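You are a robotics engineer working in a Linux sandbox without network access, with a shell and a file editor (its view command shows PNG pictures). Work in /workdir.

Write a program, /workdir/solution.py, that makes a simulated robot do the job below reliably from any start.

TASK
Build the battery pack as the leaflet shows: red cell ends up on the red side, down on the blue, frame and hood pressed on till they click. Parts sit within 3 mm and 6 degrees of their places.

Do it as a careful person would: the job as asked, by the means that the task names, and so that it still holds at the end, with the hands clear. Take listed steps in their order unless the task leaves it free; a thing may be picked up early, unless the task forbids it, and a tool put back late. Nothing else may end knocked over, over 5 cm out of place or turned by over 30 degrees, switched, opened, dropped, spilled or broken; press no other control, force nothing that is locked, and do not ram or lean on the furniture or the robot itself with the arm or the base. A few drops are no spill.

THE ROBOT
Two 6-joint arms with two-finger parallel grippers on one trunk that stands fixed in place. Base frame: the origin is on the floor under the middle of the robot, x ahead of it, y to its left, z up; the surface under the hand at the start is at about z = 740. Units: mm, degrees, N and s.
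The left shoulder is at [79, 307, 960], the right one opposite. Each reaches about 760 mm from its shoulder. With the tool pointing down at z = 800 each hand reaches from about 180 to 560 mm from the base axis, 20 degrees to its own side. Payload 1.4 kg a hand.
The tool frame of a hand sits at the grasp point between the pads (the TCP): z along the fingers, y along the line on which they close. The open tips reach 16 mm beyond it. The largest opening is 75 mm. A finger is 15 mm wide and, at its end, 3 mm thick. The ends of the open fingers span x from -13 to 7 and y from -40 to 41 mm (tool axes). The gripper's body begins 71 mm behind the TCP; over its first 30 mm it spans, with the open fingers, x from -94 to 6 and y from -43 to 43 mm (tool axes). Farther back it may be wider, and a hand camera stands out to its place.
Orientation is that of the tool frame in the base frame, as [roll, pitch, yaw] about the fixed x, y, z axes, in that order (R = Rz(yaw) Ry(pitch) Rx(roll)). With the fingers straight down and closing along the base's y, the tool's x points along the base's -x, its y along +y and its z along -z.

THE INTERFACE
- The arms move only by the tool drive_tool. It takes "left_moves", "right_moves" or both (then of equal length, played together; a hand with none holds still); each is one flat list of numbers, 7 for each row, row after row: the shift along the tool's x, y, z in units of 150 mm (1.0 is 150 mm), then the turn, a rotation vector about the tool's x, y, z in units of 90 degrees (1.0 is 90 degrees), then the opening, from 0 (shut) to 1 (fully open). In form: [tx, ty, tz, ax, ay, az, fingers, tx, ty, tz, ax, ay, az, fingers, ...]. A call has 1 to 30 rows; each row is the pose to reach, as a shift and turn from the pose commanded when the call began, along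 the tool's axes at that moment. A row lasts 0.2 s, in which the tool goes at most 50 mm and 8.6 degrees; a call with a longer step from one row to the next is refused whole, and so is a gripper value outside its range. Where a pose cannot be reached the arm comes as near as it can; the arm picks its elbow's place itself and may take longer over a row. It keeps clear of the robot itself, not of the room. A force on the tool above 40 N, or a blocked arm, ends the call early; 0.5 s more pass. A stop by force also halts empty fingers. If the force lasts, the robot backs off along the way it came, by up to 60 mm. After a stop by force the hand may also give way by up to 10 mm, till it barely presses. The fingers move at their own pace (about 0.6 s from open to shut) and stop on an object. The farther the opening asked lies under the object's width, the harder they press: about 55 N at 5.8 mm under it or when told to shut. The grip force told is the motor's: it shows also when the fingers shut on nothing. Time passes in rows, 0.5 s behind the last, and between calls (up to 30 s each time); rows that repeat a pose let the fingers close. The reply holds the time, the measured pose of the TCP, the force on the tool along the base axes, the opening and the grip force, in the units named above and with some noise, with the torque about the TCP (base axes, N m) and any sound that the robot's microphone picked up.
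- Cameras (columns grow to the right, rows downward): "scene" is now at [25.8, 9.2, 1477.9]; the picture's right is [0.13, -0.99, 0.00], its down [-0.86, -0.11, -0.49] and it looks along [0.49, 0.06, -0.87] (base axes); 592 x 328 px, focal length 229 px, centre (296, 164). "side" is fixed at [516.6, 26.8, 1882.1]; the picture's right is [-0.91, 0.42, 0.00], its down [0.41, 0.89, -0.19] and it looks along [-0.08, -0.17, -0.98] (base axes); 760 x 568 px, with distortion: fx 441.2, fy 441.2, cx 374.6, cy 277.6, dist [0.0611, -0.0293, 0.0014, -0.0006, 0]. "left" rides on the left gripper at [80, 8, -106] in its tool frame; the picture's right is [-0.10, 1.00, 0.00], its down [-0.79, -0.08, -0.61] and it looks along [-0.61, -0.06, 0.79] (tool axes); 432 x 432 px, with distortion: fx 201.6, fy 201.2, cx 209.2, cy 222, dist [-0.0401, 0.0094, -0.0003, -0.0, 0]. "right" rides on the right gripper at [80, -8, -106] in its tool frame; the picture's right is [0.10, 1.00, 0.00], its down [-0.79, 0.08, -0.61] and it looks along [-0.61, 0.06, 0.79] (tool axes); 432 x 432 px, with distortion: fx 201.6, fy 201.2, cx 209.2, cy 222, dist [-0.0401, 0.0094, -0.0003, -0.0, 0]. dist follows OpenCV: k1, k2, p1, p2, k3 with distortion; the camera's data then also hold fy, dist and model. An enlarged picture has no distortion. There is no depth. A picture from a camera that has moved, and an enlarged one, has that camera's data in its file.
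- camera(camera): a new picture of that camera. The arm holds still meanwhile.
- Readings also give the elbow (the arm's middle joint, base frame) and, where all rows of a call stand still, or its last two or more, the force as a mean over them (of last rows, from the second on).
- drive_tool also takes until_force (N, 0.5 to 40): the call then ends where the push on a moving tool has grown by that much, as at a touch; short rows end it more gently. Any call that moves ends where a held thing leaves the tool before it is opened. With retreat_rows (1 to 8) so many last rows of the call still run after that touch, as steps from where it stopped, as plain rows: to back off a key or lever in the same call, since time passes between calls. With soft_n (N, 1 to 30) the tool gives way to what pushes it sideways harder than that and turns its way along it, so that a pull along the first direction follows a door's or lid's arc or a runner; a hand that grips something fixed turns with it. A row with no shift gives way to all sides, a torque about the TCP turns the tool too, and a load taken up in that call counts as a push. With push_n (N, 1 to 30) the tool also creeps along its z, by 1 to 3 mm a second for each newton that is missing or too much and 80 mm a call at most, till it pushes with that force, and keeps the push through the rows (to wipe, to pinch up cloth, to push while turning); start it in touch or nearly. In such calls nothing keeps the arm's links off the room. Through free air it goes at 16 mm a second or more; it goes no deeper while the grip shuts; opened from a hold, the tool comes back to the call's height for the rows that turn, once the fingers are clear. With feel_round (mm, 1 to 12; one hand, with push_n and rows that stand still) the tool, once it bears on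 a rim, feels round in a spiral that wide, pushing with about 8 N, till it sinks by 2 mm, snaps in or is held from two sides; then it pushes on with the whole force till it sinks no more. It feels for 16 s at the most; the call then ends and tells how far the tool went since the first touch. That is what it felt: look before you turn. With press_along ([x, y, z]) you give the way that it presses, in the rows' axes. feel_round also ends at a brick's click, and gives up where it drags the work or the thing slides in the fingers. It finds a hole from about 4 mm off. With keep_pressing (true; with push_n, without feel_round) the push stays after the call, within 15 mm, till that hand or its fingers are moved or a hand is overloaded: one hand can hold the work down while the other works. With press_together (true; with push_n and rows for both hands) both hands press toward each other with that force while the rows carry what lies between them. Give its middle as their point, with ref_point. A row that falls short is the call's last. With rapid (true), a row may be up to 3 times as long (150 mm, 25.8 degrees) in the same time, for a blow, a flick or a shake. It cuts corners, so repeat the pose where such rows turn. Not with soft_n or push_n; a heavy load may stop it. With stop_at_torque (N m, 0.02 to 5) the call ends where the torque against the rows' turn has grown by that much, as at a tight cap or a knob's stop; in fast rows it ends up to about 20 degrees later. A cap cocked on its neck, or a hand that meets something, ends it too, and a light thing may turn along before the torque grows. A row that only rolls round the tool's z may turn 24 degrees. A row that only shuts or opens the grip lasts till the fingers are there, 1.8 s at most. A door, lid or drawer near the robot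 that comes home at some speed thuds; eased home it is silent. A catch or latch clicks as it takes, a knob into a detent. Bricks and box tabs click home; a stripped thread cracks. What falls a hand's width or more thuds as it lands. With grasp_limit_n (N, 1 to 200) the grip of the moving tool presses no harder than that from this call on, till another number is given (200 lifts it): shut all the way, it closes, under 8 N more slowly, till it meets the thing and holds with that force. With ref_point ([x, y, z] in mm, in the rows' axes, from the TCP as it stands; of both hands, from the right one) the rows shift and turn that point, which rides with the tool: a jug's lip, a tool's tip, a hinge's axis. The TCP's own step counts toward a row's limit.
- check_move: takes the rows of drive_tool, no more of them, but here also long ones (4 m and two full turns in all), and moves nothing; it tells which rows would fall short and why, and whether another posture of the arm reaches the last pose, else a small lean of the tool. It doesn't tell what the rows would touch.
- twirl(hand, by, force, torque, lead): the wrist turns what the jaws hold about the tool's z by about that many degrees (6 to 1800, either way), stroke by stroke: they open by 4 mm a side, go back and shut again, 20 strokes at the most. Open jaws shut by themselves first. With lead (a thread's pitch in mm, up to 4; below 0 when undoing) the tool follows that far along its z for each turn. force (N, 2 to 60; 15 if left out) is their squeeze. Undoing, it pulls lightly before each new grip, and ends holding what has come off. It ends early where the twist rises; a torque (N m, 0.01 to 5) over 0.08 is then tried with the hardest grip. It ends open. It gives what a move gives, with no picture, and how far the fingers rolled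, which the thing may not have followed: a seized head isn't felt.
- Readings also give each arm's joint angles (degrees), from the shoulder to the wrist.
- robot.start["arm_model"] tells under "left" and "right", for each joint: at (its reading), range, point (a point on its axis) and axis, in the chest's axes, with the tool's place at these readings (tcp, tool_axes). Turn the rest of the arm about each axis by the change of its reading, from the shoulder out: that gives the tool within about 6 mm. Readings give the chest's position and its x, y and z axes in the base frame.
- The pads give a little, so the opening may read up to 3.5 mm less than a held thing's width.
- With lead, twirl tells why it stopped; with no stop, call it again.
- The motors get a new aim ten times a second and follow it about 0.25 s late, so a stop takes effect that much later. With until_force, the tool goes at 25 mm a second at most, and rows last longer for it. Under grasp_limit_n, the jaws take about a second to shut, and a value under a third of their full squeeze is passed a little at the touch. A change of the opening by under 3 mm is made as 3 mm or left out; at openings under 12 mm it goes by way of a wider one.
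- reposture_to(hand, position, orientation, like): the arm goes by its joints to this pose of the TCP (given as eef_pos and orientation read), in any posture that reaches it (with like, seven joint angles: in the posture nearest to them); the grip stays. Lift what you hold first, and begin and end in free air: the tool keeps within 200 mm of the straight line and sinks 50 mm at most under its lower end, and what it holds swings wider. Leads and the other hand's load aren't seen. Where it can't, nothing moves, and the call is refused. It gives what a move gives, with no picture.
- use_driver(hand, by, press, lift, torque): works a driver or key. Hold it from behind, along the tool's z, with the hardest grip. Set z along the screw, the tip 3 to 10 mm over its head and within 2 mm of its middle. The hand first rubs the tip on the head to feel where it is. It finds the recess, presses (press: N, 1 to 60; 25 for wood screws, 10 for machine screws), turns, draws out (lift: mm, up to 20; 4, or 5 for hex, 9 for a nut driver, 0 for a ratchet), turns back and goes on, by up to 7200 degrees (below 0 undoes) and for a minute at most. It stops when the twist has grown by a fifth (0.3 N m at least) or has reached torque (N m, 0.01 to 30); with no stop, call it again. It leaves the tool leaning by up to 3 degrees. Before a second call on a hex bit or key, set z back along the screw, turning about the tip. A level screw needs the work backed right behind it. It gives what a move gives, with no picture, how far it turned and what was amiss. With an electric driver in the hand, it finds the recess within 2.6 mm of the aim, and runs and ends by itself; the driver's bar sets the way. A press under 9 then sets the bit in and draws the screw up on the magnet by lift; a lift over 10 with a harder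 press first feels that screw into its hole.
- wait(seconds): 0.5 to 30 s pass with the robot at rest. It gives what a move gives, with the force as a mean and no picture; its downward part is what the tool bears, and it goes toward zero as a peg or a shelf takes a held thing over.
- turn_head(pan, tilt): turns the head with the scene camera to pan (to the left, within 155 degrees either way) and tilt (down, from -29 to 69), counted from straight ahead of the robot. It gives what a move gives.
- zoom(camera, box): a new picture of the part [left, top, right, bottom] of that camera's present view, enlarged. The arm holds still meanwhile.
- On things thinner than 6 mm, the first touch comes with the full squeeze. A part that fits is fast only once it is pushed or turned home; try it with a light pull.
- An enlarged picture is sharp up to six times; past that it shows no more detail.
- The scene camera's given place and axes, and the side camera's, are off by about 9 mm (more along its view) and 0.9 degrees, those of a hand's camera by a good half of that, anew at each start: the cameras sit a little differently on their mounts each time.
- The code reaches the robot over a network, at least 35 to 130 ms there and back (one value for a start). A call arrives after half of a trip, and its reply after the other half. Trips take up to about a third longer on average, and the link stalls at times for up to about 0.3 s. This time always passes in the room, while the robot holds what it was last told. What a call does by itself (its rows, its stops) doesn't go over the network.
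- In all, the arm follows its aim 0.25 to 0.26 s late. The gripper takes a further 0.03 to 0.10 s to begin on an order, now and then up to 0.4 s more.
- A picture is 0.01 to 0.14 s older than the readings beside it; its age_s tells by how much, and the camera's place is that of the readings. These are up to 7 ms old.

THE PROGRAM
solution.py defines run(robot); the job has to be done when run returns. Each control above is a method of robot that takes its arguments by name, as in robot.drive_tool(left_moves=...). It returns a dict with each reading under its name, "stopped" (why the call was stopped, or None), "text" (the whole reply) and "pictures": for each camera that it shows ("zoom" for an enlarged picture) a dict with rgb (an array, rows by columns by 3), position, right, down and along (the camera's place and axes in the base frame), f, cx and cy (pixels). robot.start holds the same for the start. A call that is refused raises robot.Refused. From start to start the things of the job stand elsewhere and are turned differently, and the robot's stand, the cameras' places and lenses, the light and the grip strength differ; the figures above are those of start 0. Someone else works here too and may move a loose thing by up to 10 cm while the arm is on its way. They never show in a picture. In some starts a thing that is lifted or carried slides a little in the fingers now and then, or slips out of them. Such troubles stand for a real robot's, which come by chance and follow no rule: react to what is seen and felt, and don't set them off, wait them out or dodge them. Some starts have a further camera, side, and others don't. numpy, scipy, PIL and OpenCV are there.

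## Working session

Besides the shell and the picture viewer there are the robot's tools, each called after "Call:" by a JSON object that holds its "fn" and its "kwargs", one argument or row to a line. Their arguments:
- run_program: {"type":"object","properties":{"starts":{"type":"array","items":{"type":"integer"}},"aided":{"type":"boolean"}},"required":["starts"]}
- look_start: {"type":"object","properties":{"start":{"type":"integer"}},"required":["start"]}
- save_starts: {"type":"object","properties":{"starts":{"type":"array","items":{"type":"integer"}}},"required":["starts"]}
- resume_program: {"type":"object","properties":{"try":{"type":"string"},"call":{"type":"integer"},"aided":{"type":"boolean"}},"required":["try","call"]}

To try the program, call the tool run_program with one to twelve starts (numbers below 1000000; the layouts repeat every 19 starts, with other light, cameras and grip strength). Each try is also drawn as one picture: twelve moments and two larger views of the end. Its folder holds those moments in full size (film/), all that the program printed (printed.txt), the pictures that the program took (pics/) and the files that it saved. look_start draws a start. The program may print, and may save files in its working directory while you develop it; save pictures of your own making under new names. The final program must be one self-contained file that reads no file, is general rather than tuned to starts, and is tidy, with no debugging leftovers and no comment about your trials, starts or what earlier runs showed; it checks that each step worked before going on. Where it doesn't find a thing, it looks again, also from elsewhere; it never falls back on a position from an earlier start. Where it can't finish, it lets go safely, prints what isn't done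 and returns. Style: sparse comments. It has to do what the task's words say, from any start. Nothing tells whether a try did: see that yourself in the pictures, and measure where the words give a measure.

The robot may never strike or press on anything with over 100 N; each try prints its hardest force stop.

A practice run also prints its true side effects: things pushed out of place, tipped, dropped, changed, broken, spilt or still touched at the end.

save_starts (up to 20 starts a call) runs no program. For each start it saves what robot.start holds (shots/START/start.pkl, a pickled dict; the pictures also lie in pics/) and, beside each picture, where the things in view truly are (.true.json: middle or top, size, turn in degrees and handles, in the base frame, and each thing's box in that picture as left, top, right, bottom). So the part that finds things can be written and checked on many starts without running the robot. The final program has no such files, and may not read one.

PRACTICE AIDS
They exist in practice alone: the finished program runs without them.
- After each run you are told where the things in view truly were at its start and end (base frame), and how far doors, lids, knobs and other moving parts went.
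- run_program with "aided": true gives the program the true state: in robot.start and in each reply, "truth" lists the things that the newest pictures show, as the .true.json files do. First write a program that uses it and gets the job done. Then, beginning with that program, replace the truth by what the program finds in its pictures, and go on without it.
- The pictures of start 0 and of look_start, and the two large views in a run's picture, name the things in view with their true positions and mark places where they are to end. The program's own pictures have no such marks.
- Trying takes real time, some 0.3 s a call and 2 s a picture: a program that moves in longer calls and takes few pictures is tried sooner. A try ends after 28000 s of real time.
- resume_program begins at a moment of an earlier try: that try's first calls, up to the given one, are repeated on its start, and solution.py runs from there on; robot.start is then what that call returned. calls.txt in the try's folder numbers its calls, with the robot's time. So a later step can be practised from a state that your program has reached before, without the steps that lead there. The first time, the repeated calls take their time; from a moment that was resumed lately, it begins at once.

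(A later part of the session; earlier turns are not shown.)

```bash
cd /workdir; cat job.py
```

```text
from eyes import *  #dev

WITHIN = dict(plus=1.1, minus=1.1, frame=.9, red=.7, blue=.7, board=.9, hood=.8)
# Where the fingertips press on a part: height over its underside, and their opening.
PRESSES = dict(plus=(70, 6), minus=(70, 6), frame=(12, 23), red=(8, 70), blue=(8, 70), board=(18.8, 3), hood=(83, 60))
SNAPPING = ('frame', 'hood')
PATIENCE = 18


def force_drop(job, hop, seat):  #dev
    arm, rng = hop.arm, np.random.default_rng(int(abs(job.base.T[0, 3] * 1000)) + len(job.todo))  #dev
    goal = (job.base.T @ shift(0, 0, HEIGHTS[arm.held.kind][0] - HEIGHTS[arm.held.kind][2]) @ inv(job.base.T) if hop.final else shift(0, 0, LIFT)) @ hop.target @ arm.hold  #dev
    path = job.path(arm, goal); k = max(2, int(len(path) * rng.uniform(*DROPAT)))  #dev
    qs = path[:k] - arm.offset; step = max(1, len(qs) // 8); arm.sweep(path[:max(1, k - 3 * step)])  #dev
    log('FORCED DROP at', arm.tcp[:3, 3])  #dev
    arm.drive(list(qs[max(1, k - 3 * step)::step]) + [qs[-1]] * 2, arm.width + (40 if hop.tow else 9)); arm.width = 0  #dev
    raise Trouble('forced drop')  #dev
class Job(Workplace):
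    def __init__(self, robot):
        super().__init__(robot)
        self.heard, self.misses, self.lifted = 0, 0, False

    def servo(self, arm, goal, point, look, within, height, turn, tries=4):
        """Look and correct till the tool's point stands within so many mm of its place in goal()."""
        error = np.zeros(3)
        for attempt in range(tries + 1):
            look()
            before, error = error, apply(goal(), point()) - apply(arm.tcp, point())
            twisted = norm(untwist(inv(arm.tcp) @ goal())[3:])
            log('   servo', error, twisted)  #dev
            if norm(error[:2]) < within * (1 + .1 * attempt) and abs(error[2]) < 1.3 * height and twisted < 1.7 * turn:
                return
            if attempt >= 2 and norm(error) > 8 and error @ before > 32:
                raise Trouble('something is in the way of the %s hand' % arm.name)
            if attempt < tries:
                arm.nudge(goal(), point(), height, turn)

    def check_hold(self, arm):
        if not any(self.observe(arm, [arm.held], doubt)[0] for doubt in (6, 16)) and arm.hop.final:
            raise Trouble('the %s does not sit in the fingers' % NAMES[arm.held.kind])

    def gone(self, thing):
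        if thing.rough is not None:
            self.refuted.append(Thing(thing.kind, thing.rough))
            self.refuted += [self.refuted[-1].reversed()] if thing.kind in CELLS else []
        return Trouble('the %s is not where it was' % NAMES[thing.kind])

    def inspect(self, first, thing):
        """Look at a thing on the bench from some way off, with whichever arm can."""
        for arm in (first, self.other(first)):
            T = self.overlook(arm, thing.centre)
            if T is not None:
                self.travel(arm, T, 75)
                if thing.kind == 'hood':
                    self.find_handle(arm, thing)
                if not self.observe(arm, [thing], 18)[0]:
                    raise self.gone(thing)
                return

    def take(self, thing, hop):
        arm = hop.arm
        log('TAKE', thing.kind, arm.name, 'final' if hop.final else 'tow' if hop.tow else 'stage', 'q', ik(arm.foot, hop.source @ hop.grip)[0], 'cost', hop.cost, now)  #dev
        turn = inv(thing.T) @ hop.source
        inspected = thing.kind == 'hood' and thing.rough is None

        def goal(up, out=1):
            return shift(0, 0, up) @ thing.T @ turn @ shift(*hop.entry * out) @ hop.grip

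        def look(doubt=3):
            if not any(self.observe(arm, [thing], within)[0] for within in (doubt, 2 * doubt + 3)):
                if not inspected or doubt > 9 and arm.has_in_view(thing):
                    raise self.gone(thing)
        self.travel(arm, goal(LIFT), hop.gap)
        look(12 if inspected else 18)
        for up in (LIFT, 22, 0) if hop.entry.any() else (22,):
            arm.glide(goal(up), 6)
            self.servo(arm, lambda: goal(up), lambda: PAD[1], look, *((4, 6, 3) if up == LIFT else (2, 3, 1.5)))
        arm.hop = hop
        arm.glide(goal(0, 0), 4)
        self.servo(arm, lambda: goal(0, 0), lambda: PAD[1], lambda: self.observe(arm, [thing], 3),
                   1.4, .7 if thing.kind == 'frame' else 1.3, 1.2)
        thing.T = hop.source = thing.T @ turn
        arm.hold = inv(thing.T) @ arm.tcp
        arm.set_fingers(0)
        log('  gripped', arm.width, hop.width)  #dev
        if not -min(4, hop.width * .45) < arm.width - hop.width + 1 < 4 + 2 * hop.tow:
            raise Trouble('the fingers missed the %s' % NAMES[thing.kind])
        arm.held, arm.hold, arm.gripped = thing, drooped(arm.hold) if hop.tow else inv(thing.T) @ arm.tcp, arm.width
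        self.forget(HOLD, (2, 2, 2, 2, 3, 2))
        self.lifted = True
        arm.rise(LIFT)
        if not hop.tow:
            self.check_hold(arm)

    def stroke(self, thing, arm, T, way):
        """Move a part that no grip can take with a stroke of the shut fingers."""
        log('TAKE', thing.kind, arm.name, 'rake', 'q', ik(arm.foot, T)[0], apply(inv(thing.T) @ T, (5.3, 0, 16)), now)  #dev
        T = inv(thing.T) @ T

        def goal(up):
            return shift(0, 0, up) @ thing.T @ T
        self.travel(arm, goal(40), 0)
        room = arm.reach(goal(0))[1]
        if not self.observe(arm, [thing], 18)[0] and thing.kind in FLAT and self.misses < 4:
            self.misses += 1
            raise self.gone(thing)
        self.misses = 0
        if arm.reach(goal(0))[1] < min(room - 2.5, 9):
            log('  too far', room, arm.reach(goal(0))[1])  #dev
            return  # at full stretch the arm sways: the stroke has to be planned anew
        for up in (16, 3):
            arm.glide(goal(up), 4)
            self.servo(arm, lambda: goal(up), lambda: PAD[1], lambda: self.observe(arm, [thing], 3), 1.5, 2, 1.5)
        for share in (0, 1):
            arm.glide(shift(*way * share) @ goal(0), 3, free=False, press=1.5)
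        arm.rise(40)
        self.survey()

    def watch(self, arm, height):
        """Bring the arm to where its camera sees the top of the pack; gives the arm, or None."""
        T = self.beside(arm, self.vantage, apply(self.base.T, (0, 0, height)))
        if T is None:
            return None
        if norm(T[:3, 3] - arm.tcp[:3, 3]) > 40:
            self.move(arm, T, 75)
            log('WATCH', inv(self.base.T) @ arm.tcp @ arm.mount[:, 3], arm.q)  #dev
        return arm if self.observe(arm, [self.base], 14)[0] else None

    def look_at_pack(self, arm, watcher, doubt=3):
        base, held = self.observe(arm, [self.base, arm.held], doubt) if arm.held.kind != 'hood' else (False, False)
        if not held:
            self.check_hold(arm)
        if watcher:
            watched, held = self.observe(watcher, [self.base, arm.held], doubt)
            if watched and not (held or arm.held.kind in CELLS or self.observe(watcher, [arm.held], 16)[0]):
                raise Trouble('the %s does not sit in the fingers' % NAMES[arm.held.kind])
            base = base or watched
        if not base:
            if doubt > 14:
                raise Trouble('the base is not seen')
            self.look_at_pack(arm, watcher, 20)

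    def let_go(self, arm, opening):
        hop, arm.held, arm.hop = arm.hop, None, None
        arm.set_fingers(opening)
        if hop.entry.any():
            arm.glide(arm.tcp @ shift(*hop.grip[:3, :3].T @ hop.entry), 4, free=False)
        arm.rise(30)

    def set_down(self, arm, target):
        thing = arm.held
        if arm.hop.tow:
            return self.end_tow(arm, target)
        self.travel(arm, shift(0, 0, LIFT) @ target @ arm.hold)
        if arm.hold is not arm.hop.grip:
            self.observe(arm, [thing], 8)
        arm.glide(shift(0, 0, 8) @ target @ arm.hold, 6)
        arm.glide(shift(0, 0, -3) @ target @ arm.hold, 2, free=False)
        arm.push(1, inv(arm.hold)[:3, 3])
        self.carry_on()
        log('  down', untwist(inv(target) @ thing.T), arm.width)  #dev
        thing.T = shift(*(thing.T - target)[:2, 3], 0) @ target
        self.let_go(arm, arm.hop.gap)
        if thing.kind != 'hood':
            self.observe(arm, [thing], 10)

    def end_tow(self, arm, target):
        """The hood hangs askew: ease the grip when its low edge touches, and lay it down."""
        T = target @ arm.hop.grip
        low = apply(T @ inv(arm.hold), grid(*arm.held.shape.boxes[-1].T))[:, 2].min()
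        self.travel(arm, shift(0, 0, LIFT) @ T)
        arm.glide(shift(0, 0, np.clip(TABLE - low - 4, 0, 30)) @ T, 4, free=False)
        arm.held.T, arm.held = target, None
        arm.set_fingers(arm.width + 6)
        arm.glide(T, 3, free=False)
        self.let_go(arm, arm.hop.gap)

    def engaged(self, arm):
        """Whether the held part has entered the pack's guides. Drawn out again, it might lift the base with it."""
        (_, mouth, release), seat = HEIGHTS[arm.held.kind], self.todo[0][1]
        place = (inv(self.base.T) @ arm.tcp @ inv(arm.hold))[:3, 3]
        return place[2] < mouth - min((mouth - release) * .45, 14) and norm(place[:2] - seat[:2, 3]) < 8

    def release(self, arm):
        self.loose.remove(arm.held)
        self.placed.append(arm.held)
        self.let_go(arm, arm.width + 8)

    def insert(self, thing, hop, seat):
        arm, (hover, mouth, release) = hop.arm, HEIGHTS[thing.kind]
        within_pack = inv(self.base.T) @ hop.target
        cell = thing.kind in CELLS
        aside = np.array([np.sign(seat[0, 3]) * 2.5 * cell, 0])

        def goal(z, off):
            return self.base.T @ shift(*off, z - release) @ within_pack @ arm.hold

        def point():
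            return inv(arm.hold)[:3, 3]

        def height():
            return apply(inv(self.base.T) @ arm.tcp, point())[2]

        def poised(off):
            return shift(*arm.downhill(point())[0] * -np.clip(height() - mouth, 2.5, 4.5)) @ goal(mouth, off)

        def look(doubt=3):
            self.look_at_pack(arm, watcher, doubt)

        def is_in():
            look()
            log('  inserted', untwist(inv(self.base.T @ within_pack) @ thing.T), arm.force)  #dev
            return self.engaged(arm)
        drift = arm.bias - arm.trusted
        if norm(jacobian(arm.reach(goal(hover, aside))[0])[:3] @ drift[:6] + drift[6:]) > 10:
            self.distrust(arm)
        log('INSERT', thing.kind, 'q', ik(arm.foot, goal(mouth, aside))[0], now)  #dev
        self.travel(arm, goal(hover, aside))
        self.seating, self.heard = thing, self.clicks()
        watcher = None if cell else self.watch(self.other(arm), mouth)
        look(14)
        last = goal(release, (0, 0))[None]
        if arm.reach(last)[1][0] < 2 or self.clearance(arm, last, np.array([arm.width + 4]), thing, False)[0] < -2.5:
            raise Trouble('the %s has shifted too far in the fingers' % NAMES[thing.kind])
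        for z in (hover - 3, mouth + 11) if hover - mouth > 20 else ():
            arm.glide(goal(z, aside), 5, free=z > mouth + 11)
            self.servo(arm, lambda: goal(z, aside), point, look, 1.8, 2.5, .8, 0 if cell and z < hover - 3 else 3)
        for off in ((0, 0), (0, 0), (.7, 0), (-.7, 0), (0, .7), (0, -.7)):
            arm.glide(poised(off), 3)
            self.servo(arm, lambda: poised(off), point, look, WITHIN[thing.kind], 1.2, .6, 7)
            arm.sink(point(), height() - mouth + 3)
            log('  sunk', height() - mouth)  #dev
            if mouth - release > 10:
                arm.glide(goal(release, off), 3, free=False)
            for force in (1, 2.5):
                if height() > release + 2:
                    arm.push(force, point())
            if is_in():
                self.release(arm)
                return self.settle(arm if cell or not watcher else watcher)
            arm.glide(goal(mouth + 7, off), 4, free=False)
            watcher = watcher or self.watch(self.other(arm), mouth + 30)
            look(6)
        raise Trouble('the %s does not go in' % NAMES[thing.kind])

    def misfit(self, arm, thing, seat):
        """Pose of a part against its seat, or None if it is not seen there."""
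        thing.T, most = self.base.T @ seat, HEIGHTS[thing.kind][1] - seat[2, 3] + 2
        view = arm.look(self.frame_points([self.base, thing], 8))
        self.locate(arm, view, self.base, 5)
        seen, quality, _ = self.find(arm, view, thing, 2.5, [[shift(0, 0, z) @ thing.T for z in np.arange(0, most, 2.5)]])
        n = snap('seated', view, [(thing.shape, seen, self.occluders(arm, view, thing))])  #dev
        error = untwist(inv(thing.T) @ view.cam @ seen)
        log('  seated', n, thing.kind, quality, error)  #dev
        least = .55 if thing.kind in CELLS else .47 if thing.kind == 'hood' else .5
        return error if quality > least and norm(error[:2]) < 6.5 and norm(error[3:]) < 6 else None

    def lies_askew(self, arm, thing, seat):
        """Look for a part on top of the pack, off its seat."""
        middle, proud = shift(*thing.middle), HEIGHTS[thing.kind][1] - seat[2, 3]
        choices = [[self.base.T @ shift(0, 0, z) @ seat @ middle @ pose(rz(yaw) @ tipped) @ inv(middle)]
                   for tipped in (rx(0), rx(12), rx(-12), ry(15), ry(-15)) for z in np.arange(proud, 0, -30)
                   for yaw in ((0,) if thing.kind in CELLS else (0, 12, -12, 24, -24, 36, -36))]
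        thing.T = choices[0][0]
        view = arm.look(self.frame_points([self.base, thing], 20))
        seen, quality, _ = self.find(arm, view, thing, 24, choices)
        thing.T, thing.rough = view.cam @ seen, None
        log('  askew', snap('askew', view, [(thing.shape, seen, self.occluders(arm, view, thing))]), quality, untwist(inv(self.base.T @ seat) @ thing.T))  #dev
        core = apply(thing.T, (0, 0, 81 if thing.kind == 'hood' else 4))
        apart = all(t.shape.distance(apply(inv(t.T), core)) > -1.5 for t in [self.base] + self.placed if t is not thing)
        return apart and quality > (.52 if thing.kind == 'hood' else .6)

    def press(self, thing, proud, forces):
        """Press on a part with the fingertips, with these forces in turn till it clicks; gives the arm that did it."""
        top, width = PRESSES[thing.kind]
        yaw = np.arctan2(self.base.T[1, 0], self.base.T[0, 0]) / DEG
        swings = range(-60, 61, 10) if thing.kind in CELLS else (0,) if thing.kind in BARS else (-10, 0, 10)
        cost, arm, T = self.fingertips(thing, apply(thing.T, (0, 0, top + proud)), yaw + np.array(swings), width)
        if np.isinf(cost):
            raise Trouble('no hand reaches the %s to press it' % NAMES[thing.kind])
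        T = inv(self.base.T) @ T

        def goal(up):
            return self.base.T @ shift(0, 0, up) @ T

        def look(doubt=3):
            self.observe(arm, [self.base], doubt)
        log('PRESS', thing.kind, arm.name, ik(arm.foot, goal(0))[0], now)  #dev
        thing.T = shift(0, 0, proud) @ thing.T
        self.travel(arm, goal(25), width)
        look(8)
        arm.glide(goal(6), 4)
        self.servo(arm, lambda: goal(6), lambda: PAD[1], look, 2, 2.5, 1.5, 3)
        arm.glide(goal(0), 3, free=False)
        for force in forces:
            if self.clicks() == self.heard:
                try:
                    arm.push(force, PAD[1])
                except Trouble:
                    break
        arm.rise(27)
        return arm

    def clicks(self):
        return sum(arm.clicks for arm in self.arms)

    def settle(self, eye):
        """Press the part that was let go over the pack home where it needs that, and see that it sits."""
        thing, seat = self.seating, self.todo[0][1]
        for attempt in range(5):
            error = self.misfit(eye, thing, seat)
            if error is None:
                break
            snapped = self.clicks() > self.heard or attempt > 2 and error[2] < .8
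            if abs(error[2]) < 1.8 and (snapped or thing.kind not in SNAPPING):
                if thing.kind in CELLS or thing.kind == 'frame':
                    self.base.shape = self.base.shape.joined(thing.shape, seat[:3, 3])
                    self.placed.remove(thing)
                self.seating = None
                self.todo.pop(0)
                return
            if attempt == 4:
                break
            forces = (2, 18, 25) if attempt == 0 else (2, 25 + 3.5 * attempt)
            eye = self.press(thing, max(error[2], 0), forces if thing.kind in SNAPPING and error[2] < 6 else (3 + 2 * attempt,))
            if thing.kind not in CELLS:
                eye = self.watch(self.other(eye), HEIGHTS[thing.kind][1]) or self.watch(eye, HEIGHTS[thing.kind][1]) or eye
        raise Trouble('the %s does not sit in its place' % NAMES[thing.kind])

    def choose(self, kind, seat):
        """The part to fetch next and its first carry."""
        if not any(t.kind == kind for t in self.loose):
            self.search_by_hand(kind)
        things = [t for t in self.loose if t.kind == kind]
        if not things:
            raise Trouble('the %s is not seen' % NAMES[kind])
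        for depth, self.daring in ((0, 0), (2, 0), (2, 3.5)):
            hops = [(t, self.plan(t, seat, depth)) for t in things]
            hops = [(t, hop) for t, hop in hops if hop]
            if hops:
                return min(hops, key=lambda c: c[1].cost + 1.5 * c[1].arm.parked)
        return things[0], None

    def choose_stroke(self, thing, hop):
        """The stroke that a part needs before it can be taken, or None."""
        stroke, height = None, underside(thing.kind, thing.T) - TABLE
        if thing.kind in FLAT and lean(thing.T) < 15 and height < 6:
            stroke = None if hop and hop.arm.reach(hop.source @ hop.grip)[0][2] > 40 else self.raking(thing)
        elif thing.kind == 'hood' and not hop and lean(thing.T) > 45 and abs(thing.T[2, 0]) < .8:
            stroke = self.toppling(thing)
        stuck = (not hop or self.misses > 3) and height < 30 and (thing.kind not in CELLS or lean(thing.T) > 45)
        return stroke or stuck and self.shoving(thing) or None

    def step(self):
        """One carry toward the next seat."""
        kind, seat = self.todo[0]
        thing, hop = self.choose(kind, seat)
        if thing.rough is not None and (kind == 'hood' or not hop):
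            self.inspect(hop.arm if hop else self.arms[int(thing.T[1, 3] < 0)], thing)
            thing, hop = self.choose(kind, seat)
        stroke = self.choose_stroke(thing, hop)
        if stroke:
            return self.stroke(thing, *stroke)
        if not hop:
            raise Trouble('no grip reaches the %s' % NAMES[kind])
        self.misses += 1
        self.take(thing, hop)
        self.misses = 0
        if DROP.get(kind, 0) > 0 and len(self.todo) not in DROPPED:  #dev
            DROP[kind] -= 1; DROPPED.append(len(self.todo)); force_drop(self, hop, seat)  #dev
        if hop.final:
            self.insert(thing, hop, seat)
        else:
            self.set_down(hop.arm, hop.target)
            if kind == 'hood':
                self.survey()

    def withdraw(self):
        """Lift the hands clear, put down what they hold, and park them."""
        for arm in self.arms:
            if arm.held and arm.width < .5 * arm.gripped:
                self.loose.remove(arm.held)
                self.placed += [arm.held] if self.seating else []
                arm.held = None
            if arm.held and self.seating and self.engaged(arm):
                self.release(arm)
            elif arm.hop and not arm.held:
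                self.let_go(arm, arm.hop.gap)
            elif self.base and not arm.parked and arm.tcp[2, 3] < TABLE + 190:
                arm.rise(35)
        for arm in sorted(self.arms, key=lambda each: not each.held):
            if arm.held:
                self.seating = None
                self.set_down(arm, self.way_down(arm))
            self.park(arm)

    def regroup(self):
        """From any state: hands out of the way, and a fresh look at everything."""
        self.withdraw()
        self.survey()
        if not self.base:
            raise Trouble('the base is not seen')
        for arm in self.arms:
            if not (arm.calibrated and self.sighted):
                self.calibrate(arm)
        if not self.sighted:
            raise Trouble('the hand cameras do not see the base')
        covered = self.seating in self.placed and self.seating.kind == 'hood'  # from afar it seems to lie behind the pack
        self.placed, self.seating = [t for t in self.placed if t is not self.seating], None
        if covered or self.lifted and self.missing(self.todo[0][0]):
            self.search_pack(*self.todo[0])

    def search_pack(self, kind, seat):
        """A part that the bench does not show may be in its seat, or lie on the pack and have to be taken up again."""
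        thing = self.seating = Thing(kind, self.base.T @ seat)
        self.placed.append(thing)
        for eye in sorted(self.arms, key=lambda arm: -arm.side * self.base.T[1, 3]):
            if self.watch(eye, HEIGHTS[kind][1]):
                error = self.misfit(eye, thing, seat)
                if error is not None and (error[2] < 4 or kind in CELLS or self.setbacks < 2):
                    return self.settle(eye)
                if self.lies_askew(eye, thing, seat):
                    self.loose.append(thing)
                    break
            thing.T = self.base.T @ seat
            self.park(eye)
        self.placed.remove(thing)
        self.seating = None

    def build(self):
        skipped, self.todo = self.todo[:SKIP], self.todo[SKIP:]  #dev
        if FROM:  #dev
            S = Survey(View(stitch(*pickle.load(open('/workdir/runs/%s/survey0.pkl' % FROM, 'rb')))))  #dev
            self.bench_map = S.bench; self.base, self.walls, self.bench = S.find_base(), S.walls, cv2.convexHull(S.xy[S.bench].astype(np.float32))  #dev
        for kind, seat in skipped:  #dev
            if kind in CELLS or kind == 'frame': self.base.shape = self.base.shape.joined(SHAPES[kind], seat[:3, 3])  #dev
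            else: self.placed.append(Thing(kind, self.base.T @ seat))  #dev
        self.lifted, self.setbacks = bool(LIFTED), LIFTED  #dev
        if ONLY: self.todo.sort(key=lambda s: s[0] not in ONLY)  #dev
        lost, moves = True, 0
        while self.todo and moves < PATIENCE:
            left = len(self.todo)
            if left <= STOP: break  #dev
            try:
                if lost:
                    self.regroup()
                lost = False
                if len(self.todo) == left:
                    self.step()
                if ONLY and self.missing(ONLY[0]) is False and 'stage' in open('log.txt').read(): break  #dev
            except Exception as trouble:
                print('Setback:', trouble)
                log('TROUBLE', trouble, now, '' if isinstance(trouble, Trouble) else traceback.format_exc())  #dev
                lost, self.setbacks = True, self.setbacks + 1
                for arm in self.arms:
                    arm.shunned += [] if arm.parked else [arm.tcp]
                if ONLY and self.setbacks > 4: break  #dev
            moves += 1
            if len(self.todo) < left:
                moves, self.setbacks, self.refuted, self.lifted = 0, 0, [], False
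                for arm in self.arms:
                    arm.shunned = []
        for _ in range(3):
            try:
                self.withdraw()
                break
            except Exception as trouble:
                print('Setback:', trouble)
        log('END', len(self.todo), now, time.time() - T0)  #dev
        print('Not done: ' + ', '.join(NAMES[kind] for kind, _ in self.todo) if self.todo else 'The pack is built.')


def run(robot):
    Job(robot).build()
```

```bash
cd /workdir; mkdir -p old/v066; cp kin.py vis.py parts.py survey.py plan.py arm.py eyes.py job.py old/v066/
cat arm.py; cat ed.py; cat build.py; cat trace_.py; grep -n "tinted\|\.img\|\.level\|\.gx\|\.rgb\|edge_map\|\.maps\|View(" kin.py parts.py plan.py arm.py eyes.py job.py trace_.py dev.py
```

```text
from plan import *  #dev
from trace_ import *  #dev

PLAY = np.array([.3, .5, .5, .6, .35, .3])  # degrees by which a joint trails its command
WEIGHTS = dict(plus=.68, minus=.68, frame=.3, red=.3, blue=.3, board=.2, hood=1.2)


class Trouble(Exception):
    """A step went wrong and has to be begun again."""


class Arm:
    """One arm. Its joints and its foot truly lie off from the readings by a bias that the pictures teach."""

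    def __init__(self, robot, name):
        self.robot, self.name, self.side = robot, name, 1 if name == 'left' else -1
        self.origin = np.array([60, 300 * self.side, 960.])
        self.bias, self.trusted, self.lead = np.zeros(9), np.zeros(9), np.array([-PLAY, PLAY])
        self.held, self.hold, self.hop, self.gripped, self.clicks = None, None, None, 0, 0
        self.note(robot.start)
        self.aim, self.opening, self.unsure, self.seen_at, self.shunned = self.q, 75., True, self.q, []
        if name not in robot.start.get('pictures', {}): robot.start.setdefault('pictures', {}).update(robot.camera(camera=name)['pictures'])  #dev
        self.lens = robot.start['pictures'][name]
        self.mount = inv(self.tcp) @ camera_pose(self.lens)
        self.hand, self.calibrated, self.parked = Hand(self.mount), False, False

    def note(self, reply):
        turn = Rotation.from_euler('xyz', reply[self.name + '_orientation'], degrees=True)
        self.q = ik(self.origin, pose(turn.as_matrix(), reply[self.name + '_eef_pos']))[0]
        self.width = reply[self.name + '_width']
        self.force = np.array(reply.get(self.name + '_mean force', reply[self.name + '_ft_force']))  #dev
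        self.reply = reply

    @property
    def offset(self):
        return self.bias[:6]

    @property
    def foot(self):
        return self.origin + self.bias[6:]

    @property
    def tcp(self):
        return fk(self.foot, self.q + self.offset)

    def azimuth(self, point):
        return np.arctan2(point[1] - self.foot[1], point[0] - self.foot[0]) / DEG

    def reach(self, T):
        q, room = ik(self.foot, T)
        read = q - self.offset
        bend = np.maximum(read[..., 2] - 13.76, 0) * DEG
        return q, np.minimum(np.minimum(room, 516 * (1 - np.cos(bend / 2)) + 3),
                             2 * np.minimum(read - JOINT_LOW, JOINT_HIGH - read).min(-1))

    def jump(self, q):
        """Go by the joints, which also settles where the arm is commanded to be."""
        T = fk(self.origin, q)
        angles = Rotation.from_matrix(T[:3, :3]).as_euler('xyz', degrees=True)
        self.note(self.robot.reposture_to(hand=self.name, position=T[:3, 3].tolist(), orientation=angles.tolist(),
                                          like=list(self.reply[self.name + '_joint angles'])))
        self.aim, self.unsure = q, False

    def drive(self, aims, opening=None):
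        """Command these joint angles, one row each."""
        self.opening = self.opening if opening is None else float(np.clip(opening, 0, 75))
        pending, calls, last = list(aims)[::-1], [], self.aim
        while pending:
            step = untwist(inv(fk(0, last)) @ fk(0, pending[-1]))
            if norm(step[:3]) > 47 or norm(step[3:]) > 7.6:
                pending.append((last + pending[-1]) / 2)
                continue
            if not calls or len(calls[-1]) == 30 or norm(calls[-1][-1][1][3:]) > 82:
                calls.append([])
                back = inv(fk(0, last))
            last = pending.pop()
            calls[-1].append((last, untwist(back @ fk(0, last))))
        for rows in calls:
            moves = [np.r_[move / ((150,) * 3 + (90,) * 3), self.opening / 75] for _, move in rows]
            self.note(self.robot.drive_tool(**{self.name + '_moves': np.concatenate(moves).tolist()}))
            self.aim, self.parked = rows[-1][0], False
            self.clicks += bool(re.search('heard:.*(snap|click)', self.reply['text']))
            extra(self.reply)  #dev
            if self.reply['stopped'] or re.search('out of reach|leant', self.reply['text']):
                self.aim, self.unsure = self.q, True
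                raise Trouble('the %s arm %s' % (self.name, 'was stopped' if self.reply['stopped'] else 'fell short'))

    def give(self, force, point, q=None):
        """How far the command must lie beyond the joints for the tool's point to push with that force."""
        return jacobian(self.q + self.offset if q is None else q, point)[:3].T @ force / STIFFNESS

    def follow(self, qs, opening=None, free=True, press=0):
        """Move through these true postures, leading each joint by its play, and bear down with so many newtons."""
        sag = self.give((0, 0, -press), PAD[1], qs[-1])
        if self.held:
            sag = self.give((0, 0, WEIGHTS[self.held.kind]), apply(inv(self.hold), self.held.middle), qs[-1])
        qs = np.array(qs) - self.offset
        still = np.abs(qs - self.q).max(0) < .05
        lead, last, aims = np.clip(self.aim - self.q - sag, *self.lead), self.q, []
        lead[2:4] = self.lead[:, 2:4].mean(0)
        for q in qs:
            moving = (np.abs(q - last) > .004) & ~still
            lead = np.where(moving, np.where(q > last, self.lead[1], self.lead[0]), lead)
            aims.append(np.where(still, self.q, q) + lead + sag)
            last = q
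        before = self.q
        self.drive(aims + aims[-1:], opening)
        lag = self.aim - self.q - sag
        self.unsure |= free and bool((np.abs(lag - lead)[~still] > 1.3).any())
        if free and not self.unsure:
            for way, known in zip((-1, 1), self.lead):
                sure = (lead == known) & ~still
                known[sure] += ((lag - known) * np.where(np.abs(self.q - before) < .1, .7, .3))[sure]
                known[:] = way * np.clip(way * known, -.3, 1.5)
        log('    mv', self.name[0], 'dq', last - before, 'err', self.q - last, 'lag', lag, level=2)  #dev
        log('    LAG', self.side, *(self.q), *np.sign(lead - self.lead.mean(0)) * ~still, *lag, *(last - before), int(free), int(bool(self.held)))  #dev

    def glide(self, T, pace=8, **how):
        """Straight to T, gently at both ends; pace is in mm or twice degrees for a row."""
        start = self.tcp
        step = untwist(inv(start) @ T)
        t = np.linspace(0, 1, 4 + int(1.5 * max(norm(step[:3]), 2 * norm(step[3:])) / pace))[1:]
        qs, room = ik(self.foot, np.array([start @ twist(step * k) for k in t * t * (3 - 2 * t)]))
        if room.min() < -3:
            raise Trouble('a pose is out of the reach of the %s arm' % self.name)
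        self.follow(qs, **how)

    def rise(self, up):
        """Straight up or, at full stretch, up and toward the shoulder."""
        inward = (self.foot - self.tcp[:3, 3]) * (1, 1, 0)
        for back in (0, .3, .6, 1.2):
            T = shift(*(inward * back / norm(inward) + (0, 0, 1)) * up) @ self.tcp
            if self.reach(T)[1] > min(self.reach(self.tcp)[1] - .5, 2):
                return self.glide(T, 5.5, free=False)

    def sweep(self, qs, opening=None):
        """Along a planned path, gently at both ends."""
        qs = np.r_[[self.q + self.offset], qs]
        Ts = np.array([fk(0, q) for q in qs])
        far = np.maximum(norm(np.diff(Ts[:, :3, 3], axis=0)), 5 * np.abs(np.diff(qs, axis=0)).max(1))
        far = np.r_[0, np.cumsum(far)]
        t = np.linspace(0, 1, 5 + int(far[-1] / (18 if self.held else 24)))[1:]
        at = far[-1] * t * t * (3 - 2 * t)
        self.follow(np.array([np.interp(at, far, joint) for joint in qs.T]).T, opening)

    def nudge(self, T, point, height, turn):
        """Bring a point of the tool to its place in T with as few joints as the leeway in height and turn allows."""
        q = self.q + self.offset
        now, goal = self.tcp @ shift(*point), T @ shift(*point)
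        wanted = np.r_[goal[:3, 3] - now[:3, 3], now[:3, :3] @ untwist(inv(now) @ goal)[3:]]
        leeway = np.array([.25, .25, height, turn, turn, turn])
        J = jacobian(q, point) / leeway[:, None]
        for joints in ([4, 5], [2, 4, 5], [1, 2, 4, 5], [1, 2, 3, 4, 5], [0, 1, 2, 4, 5], [0, 1, 2, 3, 4, 5]):
            step = np.zeros(6)
            step[joints] = np.linalg.lstsq(J[:, joints], wanted / leeway, rcond=1e-4)[0]
            if np.abs(J @ step - wanted / leeway).max() < 1:
                break
        if np.abs(step).max() > 4:
            return self.glide(T, 4)
        self.follow([q + step * k for k in (.1, .4, .8, 1)])

    def downhill(self, point):
        """Shift of a point of the tool for each mm that the shoulder alone lowers it, and the degrees that takes."""
        way = jacobian(self.q + self.offset, point)[:3, 1]
        return way / -way[2], 1 / -way[2]

    def sink(self, point, depth):
        """Lower a point with the shoulder alone, as the wrist sticks and jumps."""
        step = np.eye(6)[1] * self.downhill(point)[1] * depth
        self.follow([self.q + self.offset + step * k for k in np.linspace(0, 1, 6)[1:]], free=False)

    def push(self, force, point):
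        """Press down with a point of the tool, beyond the joints' play, and ease off again."""
        per_newton = self.give((.08 * (force > 8), 0, -1), point)
        play = np.where(per_newton > 0, self.lead[1], self.lead[0]) * np.minimum(np.abs(per_newton) / .15, 1)
        ramp = np.r_[force * np.array([.1, .3, .55, .8, 1, 1, 1, 1]), np.minimum(force, (force * .6, force * .3, 1))]
        start = apply(self.tcp, point)  #dev
        self.drive([self.q + play + per_newton * f for f in ramp])
        self.drive([self.q] * 2)
        log('    push', force, 'moved', apply(self.tcp, point) - start, 'clicks', self.clicks)  #dev

    def set_fingers(self, opening):
        self.drive([self.aim] * 4, opening)

    def enlarged(self, box):
        return self.robot.zoom(camera=self.name, box=[float(v) for v in box])['pictures']['zoom']

    def zoom(self, box):
        view = View(self.enlarged(box))
        view.cam = self.tcp @ self.mount
        return view

    def wide_view(self):
        size = min(self.lens['rgb'].shape[:2]) - 12
        steps = np.linspace(6, size - 144, 3)
        tiles = [self.enlarged((x, y, x + 150, y + 150)) for x in steps for y in steps]
        view = View(stitch(self.enlarged((6, 6, size + 6, size + 6)), tiles))
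        view.cam = self.tcp @ self.mount
        pickle.dump(view.rgb, open('wide%d.pkl' % len(glob.glob('wide*')), 'wb')); snap('wide', view, [])  #dev
        return view

    def pixels(self, points):
        X = apply(inv(self.tcp @ self.mount), points)
        return X[:, :2] / np.maximum(X[:, 2:], 20) * self.lens['f'] + (self.lens['cx'], self.lens['cy'])

    def has_in_view(self, thing):
        uv = self.pixels(apply(thing.T, thing.shape.corners()))
        return ((uv > 0) & (uv < self.lens['rgb'].shape[1::-1])).all(1).mean() > .7

    def look(self, points):
        """An enlarged picture that holds these points of the room."""
        uv, size = self.pixels(points), np.array(self.lens['rgb'].shape[1::-1])
        lo, hi = np.clip(uv.min(0), 0, size), np.clip(uv.max(0), 0, size)
        side = np.clip((hi - lo).max() + 8, 76, size.min() - 60)
        corner = np.clip((lo + hi - side) / 2, 0, size - side)
        return self.zoom(np.r_[corner, corner + side])

    def find_mount(self):
        """Where the camera truly sits, from how it sees the fingers."""
        self.set_fingers(55)
        centre = np.array([self.lens['cx'], self.lens['cy']])
        view = self.zoom(np.r_[centre - (75, 55), centre + (75, 95)])
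        shape, T = finger_outline(self.width), inv(self.mount)
        guess = slide(view, shape, [shift(0, 0, z) @ T for z in range(-18, 19, 3)], 70)
        T, quality, _ = refine(view, shape, guess, (6, 6, 6, .5, .5, .5), reach=(8, 5, 3, 3), prior=T)
        log('mount', self.name, untwist(self.mount @ T), quality)  #dev
        snap('mount', view, [(shape, T)])  #dev
        if quality > .55:
            self.mount, self.calibrated = inv(T), True
            self.hand = Hand(self.mount)
        return self.calibrated
def sub(fn,a,b,cnt=1):
    s=open('/workdir/'+fn).read()
    assert a in s,(fn,a)
    open('/workdir/'+fn,'w').write(s.replace(a,b,cnt))
def between(fn,a,b,new):
    s=open('/workdir/'+fn).read();i=s.index(a);j=s.index(b,i) if b else len(s)
    open('/workdir/'+fn,'w').write(s[:i]+new+s[j:])
import sys,re
final=len(sys.argv)>1 and sys.argv[1]=='final'
out=[]
for m in 'kin vis parts survey plan arm eyes job'.split():
    lines=open(f'/workdir/{m}.py').read().split('\n')
    lines=[l for l in lines if not re.match(r'from \w+ import \*  #dev',l) and not (final and l.endswith('#dev'))]
    out.append('\n'.join(lines).strip('\n'))
    if m=='kin' and not final: out.append("import sys,glob;sys.path.insert(0,'/workdir')\nfrom trace_ import *\nimport traceback;STOP=SKIP=FROM=ONLY=HIDE=LIFTED=0;DROP={};DROPPED=[];DROPAT=(.3,.8);PLAN={}\n"+';'.join(sys.argv[2:])+"\nglobals().update(PLAN.get(int(os.getcwd().split('start')[-1]),{}) if 'start' in os.getcwd() else {})")
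open('/workdir/solution.py','w').write('\n\n\n'.join(out)+'\n')
import numpy as np,os,pickle,time
from dev import draw
from PIL import Image
_log=open('log.txt','w');_n=[0];T0=time.time();now=[0]
def log(*a,level=1):
    a=[('%.2f'%x if isinstance(x,(float,np.floating)) else x) for x in a]
    print(*a,file=_log,flush=True)
def snap(tag,view,items):
    _n[0]+=1;os.makedirs('s',exist_ok=True);Image.fromarray(draw(view,items,1.25)).save('s/%03d_%s.jpg'%(_n[0],tag),quality=88);return _n[0]
def truths(r):
    t=r.get('truth',[]);t=t.get('things',t) if isinstance(t,dict) else t
    return [(x['name'].split()[-2][:4],[round(c) for c in x['centre']],round(x.get('tilt',0)),round(x['yaw'])) for x in t if x['name']!='thing']
KNOWN=('time_s','left_','right_','chest','head ','right joints','left joints','stops so far')
def extra(r):
    now[0]=r['time_s']
    for l in r['text'].split('\n'):
        if l and not l.startswith(KNOWN): log('  TEXT',r['time_s'],l[:300])
def dump(view,T,choices,doubt,others,how):
    os.makedirs('h',exist_ok=True)
    pickle.dump(dict(rgb=view.rgb,f=view.f,centre=view.centre,cam=view.cam,T=T,choices=choices,doubt=doubt,how=how,others=[(s.boxes,s.rods,at) for s,at in others]),open('h/%03d_%d.pkl'%(_n[0]+1,len(os.listdir('h'))),'wb'))
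arm.py:189:        view = View(self.enlarged(box))
arm.py:197:        view = View(stitch(self.enlarged((6, 6, size + 6, size + 6)), tiles))
arm.py:199:        pickle.dump(view.rgb, open('wide%d.pkl' % len(glob.glob('wide*')), 'wb')); snap('wide', view, [])  #dev
eyes.py:69:        view = View(full)
eyes.py:77:        return View(stitch(full, tiles))
eyes.py:163:        view, middle = view.tinted() if thing.kind == 'hood' else view, apply(eye, thing.centre)
job.py:433:            S = Survey(View(stitch(*pickle.load(open('/workdir/runs/%s/survey0.pkl' % FROM, 'rb')))))  #dev
trace_.py:20:    pickle.dump(dict(rgb=view.rgb,f=view.f,centre=view.centre,cam=view.cam,T=T,choices=choices,doubt=doubt,how=how,others=[(s.boxes,s.rods,at) for s,at in others]),open('h/%03d_%d.pkl'%(_n[0]+1,len(os.listdir('h'))),'wb'))
dev.py:22:    im=cv2.resize((255*(v.rgb/255.)**.7).astype(np.uint8),None,fx=k,fy=k,interpolation=cv2.INTER_CUBIC)
```

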